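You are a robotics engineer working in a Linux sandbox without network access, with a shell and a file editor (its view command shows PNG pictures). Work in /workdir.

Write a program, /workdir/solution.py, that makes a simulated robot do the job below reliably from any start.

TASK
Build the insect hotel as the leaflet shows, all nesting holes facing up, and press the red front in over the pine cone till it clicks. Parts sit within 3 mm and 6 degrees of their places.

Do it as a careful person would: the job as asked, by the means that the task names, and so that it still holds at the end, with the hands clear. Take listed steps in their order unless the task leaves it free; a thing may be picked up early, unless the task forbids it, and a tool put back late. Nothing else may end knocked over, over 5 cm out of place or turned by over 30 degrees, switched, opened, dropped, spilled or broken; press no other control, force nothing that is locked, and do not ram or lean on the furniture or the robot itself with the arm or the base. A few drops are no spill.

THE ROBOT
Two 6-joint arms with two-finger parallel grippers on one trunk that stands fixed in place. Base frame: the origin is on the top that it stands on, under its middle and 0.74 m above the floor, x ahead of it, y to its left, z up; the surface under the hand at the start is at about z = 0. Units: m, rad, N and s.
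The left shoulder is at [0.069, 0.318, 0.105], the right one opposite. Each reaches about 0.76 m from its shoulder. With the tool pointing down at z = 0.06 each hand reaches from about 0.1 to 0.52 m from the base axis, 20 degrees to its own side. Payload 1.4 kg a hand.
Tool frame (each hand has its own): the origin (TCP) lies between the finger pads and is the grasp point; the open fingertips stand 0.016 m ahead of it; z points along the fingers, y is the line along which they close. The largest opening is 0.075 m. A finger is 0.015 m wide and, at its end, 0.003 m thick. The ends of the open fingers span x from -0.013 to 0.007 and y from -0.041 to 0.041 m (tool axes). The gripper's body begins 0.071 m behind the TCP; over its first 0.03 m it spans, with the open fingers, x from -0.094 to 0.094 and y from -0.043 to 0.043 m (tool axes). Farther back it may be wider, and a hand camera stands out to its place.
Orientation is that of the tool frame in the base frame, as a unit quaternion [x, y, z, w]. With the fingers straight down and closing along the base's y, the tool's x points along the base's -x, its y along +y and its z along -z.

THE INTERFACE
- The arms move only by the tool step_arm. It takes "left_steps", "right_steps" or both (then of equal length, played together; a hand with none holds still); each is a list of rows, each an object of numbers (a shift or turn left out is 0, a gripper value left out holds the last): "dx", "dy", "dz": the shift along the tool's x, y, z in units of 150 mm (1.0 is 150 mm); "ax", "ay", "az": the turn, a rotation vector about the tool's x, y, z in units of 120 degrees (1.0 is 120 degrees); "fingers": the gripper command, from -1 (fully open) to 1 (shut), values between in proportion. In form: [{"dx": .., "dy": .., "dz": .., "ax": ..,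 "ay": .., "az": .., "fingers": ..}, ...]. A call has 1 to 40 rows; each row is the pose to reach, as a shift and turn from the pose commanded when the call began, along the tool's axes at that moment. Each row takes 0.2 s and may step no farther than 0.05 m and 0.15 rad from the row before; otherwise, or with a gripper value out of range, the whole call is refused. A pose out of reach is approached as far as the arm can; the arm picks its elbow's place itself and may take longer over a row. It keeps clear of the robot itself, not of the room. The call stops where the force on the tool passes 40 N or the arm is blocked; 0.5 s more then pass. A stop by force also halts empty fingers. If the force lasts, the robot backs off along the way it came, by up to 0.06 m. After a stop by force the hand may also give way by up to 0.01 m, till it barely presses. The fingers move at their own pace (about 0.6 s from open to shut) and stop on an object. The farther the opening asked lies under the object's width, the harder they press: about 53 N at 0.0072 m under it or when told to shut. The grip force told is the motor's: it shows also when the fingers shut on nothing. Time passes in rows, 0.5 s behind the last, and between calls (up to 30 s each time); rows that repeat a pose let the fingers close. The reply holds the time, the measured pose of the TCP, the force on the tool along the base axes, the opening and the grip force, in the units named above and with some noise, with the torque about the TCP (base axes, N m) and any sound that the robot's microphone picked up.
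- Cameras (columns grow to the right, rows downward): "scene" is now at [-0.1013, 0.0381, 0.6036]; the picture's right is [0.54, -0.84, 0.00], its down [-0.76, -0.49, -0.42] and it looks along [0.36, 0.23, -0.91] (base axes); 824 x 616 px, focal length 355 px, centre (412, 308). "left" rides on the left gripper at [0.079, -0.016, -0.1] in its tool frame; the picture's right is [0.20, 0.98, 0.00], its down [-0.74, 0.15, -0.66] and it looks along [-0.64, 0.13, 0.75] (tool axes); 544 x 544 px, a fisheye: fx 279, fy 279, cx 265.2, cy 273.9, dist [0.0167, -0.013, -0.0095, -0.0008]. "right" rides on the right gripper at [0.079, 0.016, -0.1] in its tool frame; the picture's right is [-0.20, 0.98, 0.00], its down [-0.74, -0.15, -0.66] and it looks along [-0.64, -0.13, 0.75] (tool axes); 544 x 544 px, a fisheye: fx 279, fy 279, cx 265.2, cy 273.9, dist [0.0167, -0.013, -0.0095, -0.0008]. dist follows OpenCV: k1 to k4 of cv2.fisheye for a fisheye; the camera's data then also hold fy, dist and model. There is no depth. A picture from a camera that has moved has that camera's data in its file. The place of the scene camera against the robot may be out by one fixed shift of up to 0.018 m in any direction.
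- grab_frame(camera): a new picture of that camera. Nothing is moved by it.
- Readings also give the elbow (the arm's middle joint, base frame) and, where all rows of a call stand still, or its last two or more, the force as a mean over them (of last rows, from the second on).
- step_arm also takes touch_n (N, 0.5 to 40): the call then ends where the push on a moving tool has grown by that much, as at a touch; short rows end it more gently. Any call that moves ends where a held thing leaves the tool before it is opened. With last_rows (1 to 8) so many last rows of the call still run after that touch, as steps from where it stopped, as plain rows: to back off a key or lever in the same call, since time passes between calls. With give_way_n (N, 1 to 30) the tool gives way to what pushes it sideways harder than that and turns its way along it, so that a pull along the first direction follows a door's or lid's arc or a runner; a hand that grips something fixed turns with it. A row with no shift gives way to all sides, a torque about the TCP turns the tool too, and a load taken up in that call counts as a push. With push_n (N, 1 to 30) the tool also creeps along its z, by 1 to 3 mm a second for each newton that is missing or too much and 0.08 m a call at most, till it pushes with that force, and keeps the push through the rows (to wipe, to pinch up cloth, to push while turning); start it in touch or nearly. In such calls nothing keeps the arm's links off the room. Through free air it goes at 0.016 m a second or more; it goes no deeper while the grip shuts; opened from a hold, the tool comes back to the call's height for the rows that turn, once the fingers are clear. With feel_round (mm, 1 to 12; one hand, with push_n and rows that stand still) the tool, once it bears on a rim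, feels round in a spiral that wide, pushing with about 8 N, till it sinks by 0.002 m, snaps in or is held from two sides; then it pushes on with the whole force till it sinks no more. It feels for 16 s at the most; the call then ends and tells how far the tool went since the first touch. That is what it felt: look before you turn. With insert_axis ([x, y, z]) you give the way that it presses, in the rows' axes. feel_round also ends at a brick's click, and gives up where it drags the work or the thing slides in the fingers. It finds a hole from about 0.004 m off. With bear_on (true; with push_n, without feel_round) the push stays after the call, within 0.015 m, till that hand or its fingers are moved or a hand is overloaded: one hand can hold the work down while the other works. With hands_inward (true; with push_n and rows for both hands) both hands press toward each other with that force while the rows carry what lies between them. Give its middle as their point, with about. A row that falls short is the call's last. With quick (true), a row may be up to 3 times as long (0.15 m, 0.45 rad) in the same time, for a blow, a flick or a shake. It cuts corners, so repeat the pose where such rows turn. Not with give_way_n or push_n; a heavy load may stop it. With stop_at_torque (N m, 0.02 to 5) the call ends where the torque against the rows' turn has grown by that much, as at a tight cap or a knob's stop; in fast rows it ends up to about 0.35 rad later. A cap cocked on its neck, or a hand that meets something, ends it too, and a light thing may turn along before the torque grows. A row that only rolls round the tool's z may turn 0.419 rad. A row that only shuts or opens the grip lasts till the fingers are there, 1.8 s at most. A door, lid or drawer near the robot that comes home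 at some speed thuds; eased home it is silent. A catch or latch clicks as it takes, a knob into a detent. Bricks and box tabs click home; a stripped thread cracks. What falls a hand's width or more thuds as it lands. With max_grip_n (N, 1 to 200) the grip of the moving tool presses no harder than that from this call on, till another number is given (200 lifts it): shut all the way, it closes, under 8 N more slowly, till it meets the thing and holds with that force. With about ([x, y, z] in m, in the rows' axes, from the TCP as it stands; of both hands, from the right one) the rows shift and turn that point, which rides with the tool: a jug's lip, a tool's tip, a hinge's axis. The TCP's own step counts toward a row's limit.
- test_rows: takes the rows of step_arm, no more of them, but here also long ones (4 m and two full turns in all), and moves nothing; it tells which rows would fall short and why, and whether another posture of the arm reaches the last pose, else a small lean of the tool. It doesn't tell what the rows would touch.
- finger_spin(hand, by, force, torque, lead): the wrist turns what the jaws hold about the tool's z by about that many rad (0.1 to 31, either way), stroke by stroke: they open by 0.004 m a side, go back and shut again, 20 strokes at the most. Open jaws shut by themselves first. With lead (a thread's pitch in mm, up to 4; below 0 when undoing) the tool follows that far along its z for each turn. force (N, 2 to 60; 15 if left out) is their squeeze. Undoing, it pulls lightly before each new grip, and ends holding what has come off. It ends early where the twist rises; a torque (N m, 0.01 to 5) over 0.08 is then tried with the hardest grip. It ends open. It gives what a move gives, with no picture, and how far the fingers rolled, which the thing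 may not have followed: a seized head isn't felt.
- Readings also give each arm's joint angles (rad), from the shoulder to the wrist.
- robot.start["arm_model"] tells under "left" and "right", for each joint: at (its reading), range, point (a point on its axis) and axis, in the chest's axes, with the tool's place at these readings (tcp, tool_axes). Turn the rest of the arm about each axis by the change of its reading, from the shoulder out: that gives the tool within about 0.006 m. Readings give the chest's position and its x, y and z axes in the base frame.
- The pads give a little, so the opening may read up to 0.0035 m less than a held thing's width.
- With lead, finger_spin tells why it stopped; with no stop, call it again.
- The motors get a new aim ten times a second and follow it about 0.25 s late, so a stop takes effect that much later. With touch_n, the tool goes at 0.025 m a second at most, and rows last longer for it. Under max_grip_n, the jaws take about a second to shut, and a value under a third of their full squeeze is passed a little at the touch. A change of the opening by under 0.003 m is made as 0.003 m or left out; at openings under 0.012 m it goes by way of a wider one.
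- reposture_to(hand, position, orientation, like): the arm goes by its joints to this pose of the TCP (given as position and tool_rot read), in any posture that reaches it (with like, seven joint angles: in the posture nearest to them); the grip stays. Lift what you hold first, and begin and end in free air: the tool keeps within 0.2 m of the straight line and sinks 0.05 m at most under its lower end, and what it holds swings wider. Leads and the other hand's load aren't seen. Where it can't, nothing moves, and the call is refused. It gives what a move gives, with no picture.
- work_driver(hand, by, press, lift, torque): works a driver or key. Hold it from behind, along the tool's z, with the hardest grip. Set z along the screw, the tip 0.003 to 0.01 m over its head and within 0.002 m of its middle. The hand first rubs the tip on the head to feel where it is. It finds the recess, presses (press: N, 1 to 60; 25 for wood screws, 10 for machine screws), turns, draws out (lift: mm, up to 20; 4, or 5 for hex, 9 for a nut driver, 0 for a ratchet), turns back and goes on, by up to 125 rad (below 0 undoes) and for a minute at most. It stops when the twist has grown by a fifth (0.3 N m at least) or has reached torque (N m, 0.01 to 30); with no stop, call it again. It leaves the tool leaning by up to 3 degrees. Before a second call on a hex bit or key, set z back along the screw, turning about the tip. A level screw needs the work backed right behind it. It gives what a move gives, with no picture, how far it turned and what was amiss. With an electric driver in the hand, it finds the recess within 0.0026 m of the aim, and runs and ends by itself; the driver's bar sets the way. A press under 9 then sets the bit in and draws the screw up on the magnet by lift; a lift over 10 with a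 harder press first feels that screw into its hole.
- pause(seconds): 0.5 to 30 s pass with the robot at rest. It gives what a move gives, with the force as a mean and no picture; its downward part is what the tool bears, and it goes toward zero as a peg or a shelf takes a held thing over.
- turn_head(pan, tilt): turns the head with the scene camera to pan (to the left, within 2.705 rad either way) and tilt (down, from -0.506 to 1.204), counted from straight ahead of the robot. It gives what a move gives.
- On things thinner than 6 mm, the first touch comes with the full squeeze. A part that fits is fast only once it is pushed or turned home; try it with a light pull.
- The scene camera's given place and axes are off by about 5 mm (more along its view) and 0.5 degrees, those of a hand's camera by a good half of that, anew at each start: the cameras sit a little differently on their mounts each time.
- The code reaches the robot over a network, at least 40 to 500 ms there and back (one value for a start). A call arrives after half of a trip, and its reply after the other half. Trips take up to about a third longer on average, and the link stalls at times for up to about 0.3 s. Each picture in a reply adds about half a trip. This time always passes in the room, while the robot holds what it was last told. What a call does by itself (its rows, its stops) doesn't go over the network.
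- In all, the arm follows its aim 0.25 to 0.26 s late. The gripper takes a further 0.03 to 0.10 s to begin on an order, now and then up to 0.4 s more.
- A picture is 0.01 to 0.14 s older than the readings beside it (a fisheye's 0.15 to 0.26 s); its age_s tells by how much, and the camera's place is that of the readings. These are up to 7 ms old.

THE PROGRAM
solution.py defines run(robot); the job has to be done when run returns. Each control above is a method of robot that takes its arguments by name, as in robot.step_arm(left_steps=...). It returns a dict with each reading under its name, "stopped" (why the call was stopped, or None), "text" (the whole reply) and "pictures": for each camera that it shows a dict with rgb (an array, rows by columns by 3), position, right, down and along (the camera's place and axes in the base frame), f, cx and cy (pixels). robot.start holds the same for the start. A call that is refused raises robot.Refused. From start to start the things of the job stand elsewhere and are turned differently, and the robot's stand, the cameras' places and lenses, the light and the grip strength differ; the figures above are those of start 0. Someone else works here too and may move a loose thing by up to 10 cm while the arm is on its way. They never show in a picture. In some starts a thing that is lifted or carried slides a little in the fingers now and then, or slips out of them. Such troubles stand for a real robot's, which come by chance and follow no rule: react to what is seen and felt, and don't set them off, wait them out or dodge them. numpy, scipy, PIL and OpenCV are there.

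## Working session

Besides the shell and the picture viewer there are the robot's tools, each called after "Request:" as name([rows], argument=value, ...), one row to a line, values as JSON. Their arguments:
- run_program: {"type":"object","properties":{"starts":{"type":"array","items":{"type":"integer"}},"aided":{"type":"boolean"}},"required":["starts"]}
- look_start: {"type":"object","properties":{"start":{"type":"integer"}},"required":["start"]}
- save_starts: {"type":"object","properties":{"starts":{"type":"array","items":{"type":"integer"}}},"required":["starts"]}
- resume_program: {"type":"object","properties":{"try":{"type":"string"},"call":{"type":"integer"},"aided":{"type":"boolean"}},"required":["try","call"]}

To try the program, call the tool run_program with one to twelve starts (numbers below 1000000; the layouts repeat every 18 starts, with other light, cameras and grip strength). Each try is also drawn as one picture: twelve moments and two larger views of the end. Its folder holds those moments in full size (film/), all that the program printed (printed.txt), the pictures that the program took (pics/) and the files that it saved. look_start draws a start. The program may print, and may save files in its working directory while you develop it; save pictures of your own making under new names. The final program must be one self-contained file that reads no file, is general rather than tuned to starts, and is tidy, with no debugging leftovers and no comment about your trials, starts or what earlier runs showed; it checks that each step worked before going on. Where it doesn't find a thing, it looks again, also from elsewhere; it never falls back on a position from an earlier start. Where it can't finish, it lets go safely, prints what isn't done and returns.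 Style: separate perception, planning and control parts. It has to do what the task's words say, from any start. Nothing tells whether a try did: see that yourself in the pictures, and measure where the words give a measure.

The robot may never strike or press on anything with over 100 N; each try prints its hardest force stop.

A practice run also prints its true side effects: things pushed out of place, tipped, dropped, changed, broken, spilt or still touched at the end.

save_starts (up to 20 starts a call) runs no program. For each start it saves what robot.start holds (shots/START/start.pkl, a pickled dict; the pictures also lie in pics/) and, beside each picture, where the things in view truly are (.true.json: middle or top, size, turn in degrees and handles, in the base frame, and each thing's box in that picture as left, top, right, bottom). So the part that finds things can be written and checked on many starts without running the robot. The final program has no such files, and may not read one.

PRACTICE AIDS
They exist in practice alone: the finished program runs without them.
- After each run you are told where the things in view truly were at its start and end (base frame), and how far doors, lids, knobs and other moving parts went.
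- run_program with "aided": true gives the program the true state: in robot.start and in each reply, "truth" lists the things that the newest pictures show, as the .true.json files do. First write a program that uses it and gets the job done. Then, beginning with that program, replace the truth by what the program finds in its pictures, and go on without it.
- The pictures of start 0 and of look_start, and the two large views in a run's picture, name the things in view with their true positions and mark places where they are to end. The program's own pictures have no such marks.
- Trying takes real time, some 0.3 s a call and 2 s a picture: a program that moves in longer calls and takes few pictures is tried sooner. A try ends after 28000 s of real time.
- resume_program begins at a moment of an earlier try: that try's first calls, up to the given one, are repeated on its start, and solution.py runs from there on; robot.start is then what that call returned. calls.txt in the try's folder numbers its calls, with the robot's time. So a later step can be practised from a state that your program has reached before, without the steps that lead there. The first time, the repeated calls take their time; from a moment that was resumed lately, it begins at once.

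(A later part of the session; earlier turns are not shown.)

```bash
cd /workdir && ls src dev bak && wc -l src/*.py
```

```text
bak:
final_042.py
sol_015.py
src_013
src_1400
src_1540
src_1700
src_1935
src_2020
src_before_drag
src_prewrap
src_run020
src_run022
src_run024
src_run025
src_run029
src_run030
src_run033
src_run038
src_run039
src_run041
src_run042

dev:
G.pkl
H17.pkl
ba.py
base.py
bh.py
build.sh
bund.py
cal0.py
cal1.py
cal2.py
cell.py
cone10.py
cone11.py
cone12.py
cone13.py
cone14.py
cone15.py
cone2.py
cone3.py
cone4.py
cone5.py
cone6.py
cone7.py
cone8.py
cone9.py
conemeas.py
cones.pkl
conetop.py
det.py
detall.sh
e1.py
e2.py
e3.py
e4.py
ed.py
ends.py
ends2.py
ends3.py
final.py
fing.py
flip.py
front.py
front2.py
geo.py
geo2.py
hooks.py
inhand.py
ins.py
k0.py
keep.py
keep2.py
keep3.py
keep4.py
keep5.py
keep6.py
keep7.py
kin.py
lg.sh
lib.py
ls_truth.py
marks.py
mis.sh
mock.py
near.py
orth.py
plan.py
pp.py
r1.py
refind.py
scene0.pkl
scene1.pkl
scene10.pkl
scene11.pkl
scene12.pkl
scene13.pkl
scene14.pkl
scene15.pkl
scene16.pkl
scene17.pkl
scene2.pkl
scene3.pkl
scene4.pkl
scene5.pkl
scene6.pkl
scene7.pkl
scene8.pkl
scene9.pkl
seated.py
sec.sh
seg.sh
seq.py
sheet.py
show.py
slips.py
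story.py
t.py
t1.py
t10.py
t11.py
t12.py
t13.py
t14.py
t15.py
t2.py
t3.py
t4.py
t5.py
t6.py
t7.py
t8.py
t9.py
topple.py
tr.py
truecam.py
wrap.py
x1.py
x10.py
x11.py
x12.py
x13.py
x2.py
x3.py
x4.py
x5.py
x6.py
x7.py
x8.py
x9.py

src:
a_geometry.py
b_kit.py
c1_view.py
c2_calibration.py
c3_scene.py
c4_finder.py
d1_room.py
d2_planner.py
e_control.py
f1_workshop.py
f2_builder.py
   277 src/a_geometry.py
   293 src/b_kit.py
   233 src/c1_view.py
    79 src/c2_calibration.py
   161 src/c3_scene.py
   256 src/c4_finder.py
   177 src/d1_room.py
   271 src/d2_planner.py
   155 src/e_control.py
   346 src/f1_workshop.py
   437 src/f2_builder.py
  2685 total
08:53 run 025 = full aided 72..81 (bak/src_run025)
10:15 025: boards TOPPLE at upright stations 6/25 (before touch put_down 2/56) -> main failure; 76,78,81
10:45 solution.py = stub for resume 025_start81 call 498 (release steps); rebuild after
11:12 027: after opening, tool sinks 3.5 mm (stored press) -> finger lands on the KEY top (only 2-4 mm below tips) = likely topple cause
11:20 028 confirms: relax before opening keeps board up -> Arm.relax in put_down DONE. next: 78 stops at 539/573, 81 no aside leg, 76 hotel displaced
11:30 board insertion: 3/22 legs stuck on rim (3 tries each), regrasp fixes; maybe yaw error >10 mrad (idea: yaw wiggle / vary yaw per try)
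025_72: real slide of board under-measured by edge-on in-hand fit (scene view as 2nd view would help); regrasp recovered
11:40 done: scoop start pose checked, board way deeper + yaw wiggle. scoop coverage 79% (dev/t6.py); idea if time: shove primitive. next: run 029 = UNAIDED dev build 82..91
run 029 (unaided dev, 82..91): 8/10; 82 failed at tubes, 84 at 3rd block (tilted on mat edge)
029_84: endless false 'forget' of far tubes via scene view -> need alarm memory. 029_82: tube slid 17 mm (seen in hand!), then fell INTO hotel cell; finder doesn't look there
12:55 done: scene cam registered once, alarms, regrip after big slide (depth_of_grip). next: finder inside hotel (029_82 calls 110-150)
13:05 written find_in_the_hotel (dev/t8.py)
13:10 find_in_the_hotel works on 82. dev/final.py RUN = sheet of last hotel pictures (from pics/)
13:20 dev/final.py RUN [k-th last] written
029's 8 successes verified visually
15:15 board in-hand: keep unmoved fit if turn >35 mrad gains <0.06
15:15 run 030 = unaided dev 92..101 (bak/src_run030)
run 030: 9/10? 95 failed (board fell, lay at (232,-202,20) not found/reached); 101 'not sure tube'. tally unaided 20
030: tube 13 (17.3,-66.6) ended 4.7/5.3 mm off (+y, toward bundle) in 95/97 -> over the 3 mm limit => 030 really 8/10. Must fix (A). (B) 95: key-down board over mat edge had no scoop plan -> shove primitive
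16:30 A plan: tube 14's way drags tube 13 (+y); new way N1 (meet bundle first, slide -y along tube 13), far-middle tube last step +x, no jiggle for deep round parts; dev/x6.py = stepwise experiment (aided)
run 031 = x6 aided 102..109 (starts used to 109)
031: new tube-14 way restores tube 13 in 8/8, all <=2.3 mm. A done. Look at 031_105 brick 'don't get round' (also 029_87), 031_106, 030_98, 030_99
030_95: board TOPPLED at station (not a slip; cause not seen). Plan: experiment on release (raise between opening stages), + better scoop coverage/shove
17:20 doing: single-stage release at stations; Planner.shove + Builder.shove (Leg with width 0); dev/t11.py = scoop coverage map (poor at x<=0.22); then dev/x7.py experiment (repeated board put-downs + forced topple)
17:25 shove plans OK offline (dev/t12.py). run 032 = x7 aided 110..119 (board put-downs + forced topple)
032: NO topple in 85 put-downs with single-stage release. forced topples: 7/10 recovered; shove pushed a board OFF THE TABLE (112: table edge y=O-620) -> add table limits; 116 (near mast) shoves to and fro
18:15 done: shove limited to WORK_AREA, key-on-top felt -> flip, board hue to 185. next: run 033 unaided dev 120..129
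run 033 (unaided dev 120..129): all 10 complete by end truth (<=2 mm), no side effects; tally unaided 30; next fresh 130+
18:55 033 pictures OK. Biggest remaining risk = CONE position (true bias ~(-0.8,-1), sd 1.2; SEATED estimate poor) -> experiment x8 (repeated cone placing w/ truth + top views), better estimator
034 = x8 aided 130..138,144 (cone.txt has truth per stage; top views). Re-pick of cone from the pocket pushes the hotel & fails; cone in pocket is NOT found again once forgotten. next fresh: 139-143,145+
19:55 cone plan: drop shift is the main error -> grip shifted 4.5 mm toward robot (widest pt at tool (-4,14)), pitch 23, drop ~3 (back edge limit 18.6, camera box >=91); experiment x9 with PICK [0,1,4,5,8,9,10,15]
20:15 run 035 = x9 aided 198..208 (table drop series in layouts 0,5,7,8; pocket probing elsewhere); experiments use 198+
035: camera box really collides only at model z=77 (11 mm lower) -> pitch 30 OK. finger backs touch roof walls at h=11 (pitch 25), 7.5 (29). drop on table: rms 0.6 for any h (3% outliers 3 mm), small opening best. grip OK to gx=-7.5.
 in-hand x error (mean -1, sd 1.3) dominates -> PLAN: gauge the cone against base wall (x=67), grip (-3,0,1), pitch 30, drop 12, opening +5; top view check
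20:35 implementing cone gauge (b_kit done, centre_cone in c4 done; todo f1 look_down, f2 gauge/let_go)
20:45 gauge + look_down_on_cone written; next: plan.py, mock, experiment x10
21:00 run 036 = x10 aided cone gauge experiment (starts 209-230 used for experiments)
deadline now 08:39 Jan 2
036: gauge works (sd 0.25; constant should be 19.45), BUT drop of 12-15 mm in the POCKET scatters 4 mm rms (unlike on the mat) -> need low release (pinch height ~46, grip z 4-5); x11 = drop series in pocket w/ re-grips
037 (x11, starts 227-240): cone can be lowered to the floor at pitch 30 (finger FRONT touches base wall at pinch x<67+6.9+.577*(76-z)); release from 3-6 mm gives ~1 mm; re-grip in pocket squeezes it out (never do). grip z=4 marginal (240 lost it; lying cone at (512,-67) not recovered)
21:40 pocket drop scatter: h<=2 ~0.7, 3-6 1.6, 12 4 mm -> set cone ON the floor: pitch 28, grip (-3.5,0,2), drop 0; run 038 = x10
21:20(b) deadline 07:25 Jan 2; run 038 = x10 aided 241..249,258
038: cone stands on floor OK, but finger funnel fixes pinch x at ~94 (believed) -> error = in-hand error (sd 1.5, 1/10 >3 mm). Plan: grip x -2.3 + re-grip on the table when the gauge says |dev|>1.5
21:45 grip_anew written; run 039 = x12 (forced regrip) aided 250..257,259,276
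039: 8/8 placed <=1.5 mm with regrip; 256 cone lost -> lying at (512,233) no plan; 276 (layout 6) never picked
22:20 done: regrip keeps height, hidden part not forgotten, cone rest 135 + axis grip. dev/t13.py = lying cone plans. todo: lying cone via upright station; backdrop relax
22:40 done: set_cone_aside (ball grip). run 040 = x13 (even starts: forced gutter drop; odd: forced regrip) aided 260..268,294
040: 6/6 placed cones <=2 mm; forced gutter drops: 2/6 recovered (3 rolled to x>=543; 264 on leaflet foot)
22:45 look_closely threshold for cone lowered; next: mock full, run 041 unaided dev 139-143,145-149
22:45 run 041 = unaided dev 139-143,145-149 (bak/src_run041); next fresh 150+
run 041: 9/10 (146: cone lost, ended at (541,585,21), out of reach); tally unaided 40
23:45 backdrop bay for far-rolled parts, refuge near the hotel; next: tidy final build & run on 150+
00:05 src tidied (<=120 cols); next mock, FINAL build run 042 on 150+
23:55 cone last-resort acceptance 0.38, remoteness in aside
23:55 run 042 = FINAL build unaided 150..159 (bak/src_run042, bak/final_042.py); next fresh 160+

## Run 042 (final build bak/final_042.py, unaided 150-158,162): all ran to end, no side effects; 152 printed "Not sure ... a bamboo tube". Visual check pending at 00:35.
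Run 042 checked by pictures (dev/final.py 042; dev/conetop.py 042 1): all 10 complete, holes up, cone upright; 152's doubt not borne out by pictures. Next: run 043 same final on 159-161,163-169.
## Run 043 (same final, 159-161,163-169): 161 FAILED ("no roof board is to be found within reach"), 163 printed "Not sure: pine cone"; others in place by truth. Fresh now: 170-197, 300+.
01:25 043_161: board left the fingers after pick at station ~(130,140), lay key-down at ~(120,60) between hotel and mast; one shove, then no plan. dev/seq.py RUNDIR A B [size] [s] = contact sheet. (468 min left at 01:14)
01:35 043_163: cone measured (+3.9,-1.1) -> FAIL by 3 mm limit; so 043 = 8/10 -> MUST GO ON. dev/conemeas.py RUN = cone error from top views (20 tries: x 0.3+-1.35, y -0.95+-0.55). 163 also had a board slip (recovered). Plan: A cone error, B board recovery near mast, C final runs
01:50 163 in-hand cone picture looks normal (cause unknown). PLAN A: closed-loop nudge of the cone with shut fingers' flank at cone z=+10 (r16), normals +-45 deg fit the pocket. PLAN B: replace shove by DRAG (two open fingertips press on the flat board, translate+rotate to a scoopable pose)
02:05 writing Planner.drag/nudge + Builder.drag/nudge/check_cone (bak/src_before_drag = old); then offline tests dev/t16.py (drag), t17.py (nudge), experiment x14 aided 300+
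```

```bash
cd /workdir && cat src/d2_planner.py
```

```text
def way_up(tools):
    """The direction nearest to straight up in which open fingers come off what lies between them."""
    closing = tools[..., :3, 1]
    return unit([0, 0, 1] - closing * closing[..., 2:])


def hovering(tools, corners):
    """The tool poses, drawn back along their way up till the fingertips are clear of a part with these corners."""
    up = way_up(tools)[..., None, :]
    height = np.sum(corners * up, axis=-1).max(axis=-1) - np.sum(apply(tools, FINGERTIPS) * up, axis=-1).min(axis=-1)
    drawn = tools.copy()
    drawn[..., :3, 3] += up[..., 0, :] * (height[..., None] + 12 * MM)
    return drawn


SCOOPS = np.array([np.eye(4)] + [shift(0, 12 * MM * side, 10 * MM) @ turn(0, -25 * DEG * side)
                                 @ shift(0, -40 * MM * side, -16 * MM) for side in SIDES])


def lower_finger(tools):
    """The side (1 or -1) of the finger that is right under the other one, or 0."""
    return -(tools[..., 2, 1] / 0.9).astype(int)


def scooping(tools):
    """The tool poses for grasps that may be level, at the edge of a board that lies on its key.

    There the hand slants and opens fully, so that its lower finger goes under the edge and tips the board up.
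    """
    return tools @ SCOOPS[lower_finger(tools)]


def drawn_back(tools):
    """Where scooping tools start to slide along the ground."""
    drawn = tools.copy()
    drawn[..., :2, 3] -= 16 * MM * tools[..., :2, 2]
    return drawn


def flanking(point, normal):
    """Tool poses with the tips of the shut fingers at this point and a flank of them leaning along the level normal."""
    leaning = make_pose(point) @ turn(2, np.arctan2(normal[1], normal[0])) @ turn(1, 10 * DEG)
    return np.array([leaning @ turn(2, side * np.pi / 2) @ turn(1, np.pi + pitch * DEG)
                     @ shift(*-FINGERTIPS.mean(axis=0)) for side in SIDES for pitch in range(-40, 50, 10)])


def axes_by_height(pose):
    """The six ways along a part's own axes, from the one that points down in this pose to the one that points up."""
    axes = np.vstack([np.eye(3), -np.eye(3)])
    return axes[np.argsort(axes @ pose[2, :3])]


def resting_on(thing, opening):
    """The grasps that set both tips of the opened fingers on the top of a flat part."""
    shape, (_, *level_axes, up) = thing.kind.shape, axes_by_height(thing.pose)
    top = up * np.max(shape.corners @ up)
    return np.array([make_pose(top, np.column_stack([np.cross(up, closing), closing, -up]))
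                     @ turn(1, pitch * DEG) @ shift(*-FINGERTIPS[int(pitch > 0)])
                     for closing in level_axes for pitch in range(-35, 45, 10)
                     if shape.distance(top + np.outer(SIDES, closing) * opening / 2).max() < 2 * MM])


def sliding(start, end):
    """Evenly spaced poses from one pose to another."""
    return nudged(start, np.outer(np.linspace(0, 1, 9), difference(end, start)))


class Leg:
    """One carry: the arm takes the thing with `grasp` (the tool in the thing's axes), opened to `opening`.

    It brings it to the pose `station` on the table, or else into its seat; either turned by `symmetry`.
    With a `width` of zero, the fingertips only slide it there.
    """

    def __init__(self, thing, arm, grasp, width, opening, station, symmetry):
        self.thing, self.arm, self.grasp, self.width = thing, arm, grasp, width
        self.is_scoop = lower_finger(thing.pose @ grasp) != 0
        self.opening = FULL_OPENING if self.is_scoop else opening
        self.station, self.symmetry = station, symmetry


class Planner:
    """Chooses part, arm and grasp, by way of stations on the table where no one grasp does it all.

    Its cost tables have the axes arm, pose, symmetry and grasp.
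    """

    CLEARANCES, RELEASE, ELBOW_ROOM, REGRASP = (18 * MM, 8 * MM), 6 * MM, 0.16, 2.5
    DRAG_OPENING = 30 * MM

    def __init__(self, scene, arms, obstacles, kind):
        self.scene, self.arms, self.obstacles, self.kind = scene, arms, obstacles, kind

    def _costs(self, arm, poses, tools, openings, obstacles, seat=None):
        """What it costs the arm to hold the part in each pose with that tool pose, and to open the fingers there."""
        way = [tools, hovering(tools, apply(poses, self.kind.shape.corners))]
        if seat:
            way += [self.scene.hotel @ step @ inverse(poses[0]) @ tools for step in (seat.above, seat.way[-1])]
        postures = np.array([arm.model.angles(step, 2) for step in way])
        margin, ease = arm.kinematics.margin(postures).min(axis=0), leeway(arm, postures).min(axis=0)
        frames = arm.model.frames(np.nan_to_num(postures[0]))
        drop = np.maximum(-headroom(frames, openings, obstacles), 0)
        if seat and seat.hand is not None:
            drop = np.where(gap(tools, self.scene.hotel @ seat.hand)[1] < 3 * DEG, 0.0, 1.0)
        crowding = np.clip((-headroom(frames, openings, obstacles, True) - drop) / (10 * MM), 0, 1)
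        costs = np.maximum(1 - ease / 0.25, 0) ** 2 + np.maximum(0.04 - ease, 0) / 0.025 + 6 * (ease < 0)
        costs += drop / (15 * MM if seat else 0.6 * MM) + 0.5 * crowding
        costs += 1 + tools[:, 2, 2] + 3 * np.abs(tools[:, 2, 1])
        if seat and self.kind is FRONT:
            costs += np.linalg.norm(frames[:, 3:5, :2, 3] - tools[:, None, :2, 3], axis=2).sum(axis=1) / 0.1
        if seat and self.kind in (BOARD, BLOCK):
            costs += 1.5 * self.REGRASP * (tools[:, 2, 2] > -np.cos(36 * DEG))
        for setback in arm.setbacks:
            distance = np.linalg.norm(tools[:, :2, 3] - setback[:2, 3], axis=1)
            costs += 3 * np.exp(-(distance / 0.025) ** 2 - (gap(tools, setback)[1] / 0.35) ** 2)
        return np.where((margin > 0.04) & (ease > -0.12) & (drop <= (seat.drop if seat else 3 * MM)), costs, np.inf)

    def _table(self, poses, clearance, without=None, seat=None):
        """The costs of all grasps of the part in these poses, with the fingers opened by so much."""
        kind = self.kind
        tools = poses[:, None, None] @ (kind.symmetries[:, None] @ kind.grasps)
        costs = np.full((len(self.arms), *tools.shape[:3]), np.inf)
        scoops = (lower_finger(tools) != 0) & kind.at_thin_edge & (without is not None)
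        tools[scoops] = scooping(tools[scoops])
        for arm, table in zip(self.arms, costs):
            chosen = np.argwhere((tools[..., 2, 2] < -0.3)
                                 & (scoops | (np.abs(tools[..., 2, 1]) < (0.75 if without else 0.55))))
            chosen = chosen[arm.kinematics.margin(arm.kinematics.angles(tools[tuple(chosen.T)])) > -0.03]
            obstacles = self.obstacles(arm, without)
            for first in range(0, len(chosen), 1000):
                index = pose, _, grasp = tuple(chosen[first:first + 1000].T)
                openings = np.where(scoops[index], FULL_OPENING,
                                    np.minimum(kind.widths[grasp] + clearance, FULL_OPENING))
                table[index] = self._costs(arm, poses[pose], tools[index], openings, obstacles, seat)
            index = np.nonzero(scoops & np.isfinite(table))
            if len(index[0]):
                at_start = self._costs(arm, poses[index[0]], drawn_back(tools[index]), FULL_OPENING, obstacles)
                table[index] = np.maximum(table[index], at_start)
        return costs

    def _stations(self, without=None):
        """Poses in which the part can be put down on free and even ground."""
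        kind, obstacles = self.kind, Obstacles(self.scene.bodies(without))
        places = apply(self.scene.jig, grid(*WORK_AREA, 0.015))
        places[:, 2] = self.scene.ground(places)
        reach = np.min([np.linalg.norm(places[:, :2] - arm.kinematics.base[:2], axis=1) for arm in self.arms], axis=0)
        places = places[(reach > 0.17) & (reach < 0.42) & (places[:, 2] < (MAT_TOP + 1) * MM)]
        stations = []
        for rest in kind.rests:
            turns = len(kind.symmetries) if rest is UPRIGHT else 1
            for yaw in np.arange(0, 360 / turns, 30) * DEG:
                pose = shift(z=-apply(rest, kind.shape.corners)[:, 2].min()) @ turn(2, yaw) @ rest
                footprint = places[:, None] + apply(pose, kind.inside) * 1.15
                free = places[(obstacles.height(footprint, 3).max(axis=1) < places[:, 2] + 2 * MM)
                              & (np.abs(self.scene.off_the_mat(footprint)).min(axis=1) > 10 * MM)
                              & (np.ptp(self.scene.ground(footprint), axis=1) == 0)]
                if len(free):
                    middle = np.linalg.norm(free - [0.2, 0, 0], axis=1).argmin()
                    stations += [make_pose(place) @ pose
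                                 for place in free[spread_out(free, middle, 40 if turns > 2 else 14)]]
        return np.reshape(stations, (-1, 4, 4))

    def _remoteness(self, poses):
        """The cost of being far from the table's middle, since a part that falls there may roll out of reach."""
        return np.linalg.norm(poses[:, :3, 3] - apply(self.scene.jig, [0.04, 0, 0]), axis=1) / 0.2

    def _best_leg(self, things, targets, stations):
        """The cheapest leg and its cost, given the cost table of the places to go to: the seat, then the stations."""
        best, least = None, np.inf
        onward = targets.min(axis=(1, 2))[:, None, None] + self.kind.grasp_costs
        for thing, (narrow, clearance) in itertools.product(things, enumerate(self.CLEARANCES)):
            costs = self._table(thing.pose[None], clearance, thing) + onward + 0.7 * narrow + thing.troubles
            if costs.min() < least:
                least = costs.min()
                arm, _, symmetry, grasp = np.unravel_index(costs.argmin(), costs.shape)
                target, turned = np.unravel_index(targets[arm, ..., grasp].argmin(), targets.shape[1:3])
                symmetry, width = self.kind.symmetries[symmetry], self.kind.widths[grasp]
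                opening, station = min(width + clearance, FULL_OPENING), stations[target - 1] if target else None
                best = Leg(thing, self.arms[arm], symmetry @ self.kind.grasps[grasp], width, opening, station,
                           self.kind.symmetries[turned] @ inverse(symmetry))
        return best, least

    def toward(self, seat, things):
        """The first leg of the best way to get one of these things into the seat, or None."""
        only = things[0] if len(things) == 1 else None
        targets = into_seat = self._table((self.scene.hotel @ seat.pose)[None], self.RELEASE, only, seat)
        leg, cost = self._best_leg(things, into_seat, None)
        if cost > self.REGRASP + 1:
            stations = self._stations()
            at_stations = self._table(stations, self.CLEARANCES[0])
            for _ in range(4):
                onward = at_stations + targets.min(axis=(1, 2))[:, None, None] + self.kind.grasp_costs
                targets = np.hstack([into_seat, at_stations + onward.min(axis=(0, 2, 3))[:, None, None] + self.REGRASP])
            leg, cost = self._best_leg(things, targets, stations)
        log("plan", self.kind.name, cost, into_seat.min(axis=(1, 2, 3)))  # dev
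        return leg

    def aside(self, thing, place):
        """A leg that only takes this part well away from a place, or None."""
        stations = self._stations()
        stations = stations[np.linalg.norm(stations[:, :3, 3] - place, axis=1) > self.ELBOW_ROOM]
        costs = self._table(np.array([thing.pose, *stations]), self.CLEARANCES[0])
        costs[:, 0] = np.inf
        costs[:, 1:] += (self.REGRASP * (1 - stations[:, 2, 2]) + self._remoteness(stations) / 2)[:, None, None]
        return self._best_leg([thing], costs, stations)[0]

    def _slide_goals(self, thing):
        """Poses on even ground to which the flat part can be slid without meeting anything, and the length of the way."""
        obstacles, points = Obstacles(self.scene.bodies(thing)), self.kind.shape.points
        lying = nudged(thing.pose, [0, 0, 0, *np.cross(thing.pose[:3, :3] @ axes_by_height(thing.pose)[-1], [0, 0, 1])])
        lying[2, 3] -= apply(lying, points)[:, 2].min()
        moves = np.array([(*move[:2], 0, 0, 0, yaw * DEG) for move in grid((-0.2, 0.21), (-0.24, 0.25), 0.04)
                          for yaw in range(-90, 120, 30)])
        goals = nudged(lying, moves)
        ground = self.scene.ground(apply(goals, points))
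        goals[:, 2, 3] += ground.max(axis=1)
        places = apply(inverse(self.scene.jig), goals[:, :3, 3])[:, :2]
        chosen = np.nonzero((np.ptp(ground, axis=1) == 0) & np.all(places == np.clip(places, *WORK_AREA.T), axis=1))[0]
        chosen = [index for index in chosen if obstacles.headroom(
            apply(sliding(thing.pose, nudged(thing.pose, moves[index]))[2:], points), 0).min() > -4 * MM]
        return goals[chosen], np.linalg.norm(moves[chosen] * [1, 1, 0, 0, 0, 0.07], axis=1)

    def drag(self, thing):
        """For a flat part that no hand can take, a leg that slides and turns it to where one can, or None."""
        grasps, (goals, lengths) = resting_on(thing, self.DRAG_OPENING), self._slide_goals(thing)
        if not len(grasps) or not len(goals):
            return None
        doubts = [(0.01 * x, 0.01 * y, 0, 0, 0, 0.12 * x * y) for x in SIDES for y in SIDES]
        likely = np.isfinite(self._table(goals, self.CLEARANCES[0], thing)).any(axis=(0, 2, 3))
        goals, lengths = goals[likely], lengths[likely]
        grasping = [self._table(nudged(goals, doubt), self.CLEARANCES[0], thing).min(axis=(0, 2, 3)) for doubt in doubts]
        onward, best, least = np.minimum(grasping, 16).mean(axis=0) + 10 * lengths, None, np.inf
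        for arm in self.arms:
            obstacles = self.obstacles(arm, thing)
            for index in np.argsort(onward):
                if onward[index] > least:
                    break
                costs = onward[index] + np.max([self._costs(arm, pose[None], pose @ grasps, self.DRAG_OPENING, obstacles)
                                                for pose in sliding(thing.pose, goals[index])[::2]], axis=0)
                if costs.min() < least:
                    least = costs.min()
                    best = Leg(thing, arm, grasps[costs.argmin()], 0.0, self.DRAG_OPENING, goals[index], np.eye(4))
        return best

    def nudge(self, thing, place):
        """A leg in which the shut fingers push the cone in its pocket as near to this place as they can, or None."""
        wanted, best = (place - thing.position) * [1, 1, 0], None
        least = 0.85 * np.linalg.norm(wanted)
        for arm in self.arms:
            obstacles = self.obstacles(arm, thing)
            for normal in turn(2, np.arange(-50, 60, 10) * DEG)[:, :3, :3] @ unit(wanted):
                move = normal * (wanted @ normal)
                tools = flanking(thing.position - CONE_FLANK * normal + [0, 0, 3 * MM], normal)
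                costs = np.max([self._costs(arm, thing.pose[None], shift(*step) @ tools, 0.0, obstacles)
                                for step in (-1.5 * MM * normal, move)], axis=0)
                miss = np.linalg.norm(wanted - move) + 0.15 * MM * costs.min()
                if miss < least:
                    least, grasp = miss, inverse(thing.pose) @ tools[costs.argmin()]
                    best = Leg(thing, arm, grasp, 0.0, 0.0, shift(*move) @ thing.pose, np.eye(4))
        return best

    def refuge(self, arm):
        """A station at which the arm can put down what it holds, or None."""
        poses = (self._stations(arm.held)[:, None] @ self.kind.symmetries).reshape(-1, 4, 4)
        poses = poses[(poses @ inverse(arm.grip))[:, 2, 2] < -0.3]
        opening = min(arm.opening + self.CLEARANCES[0], FULL_OPENING)
        costs = self._costs(arm, poses, poses @ inverse(arm.grip), opening, self.obstacles(arm, arm.held))
        costs += self._remoteness(poses)
        return poses[costs.argmin()] if np.isfinite(costs).any() else None
```

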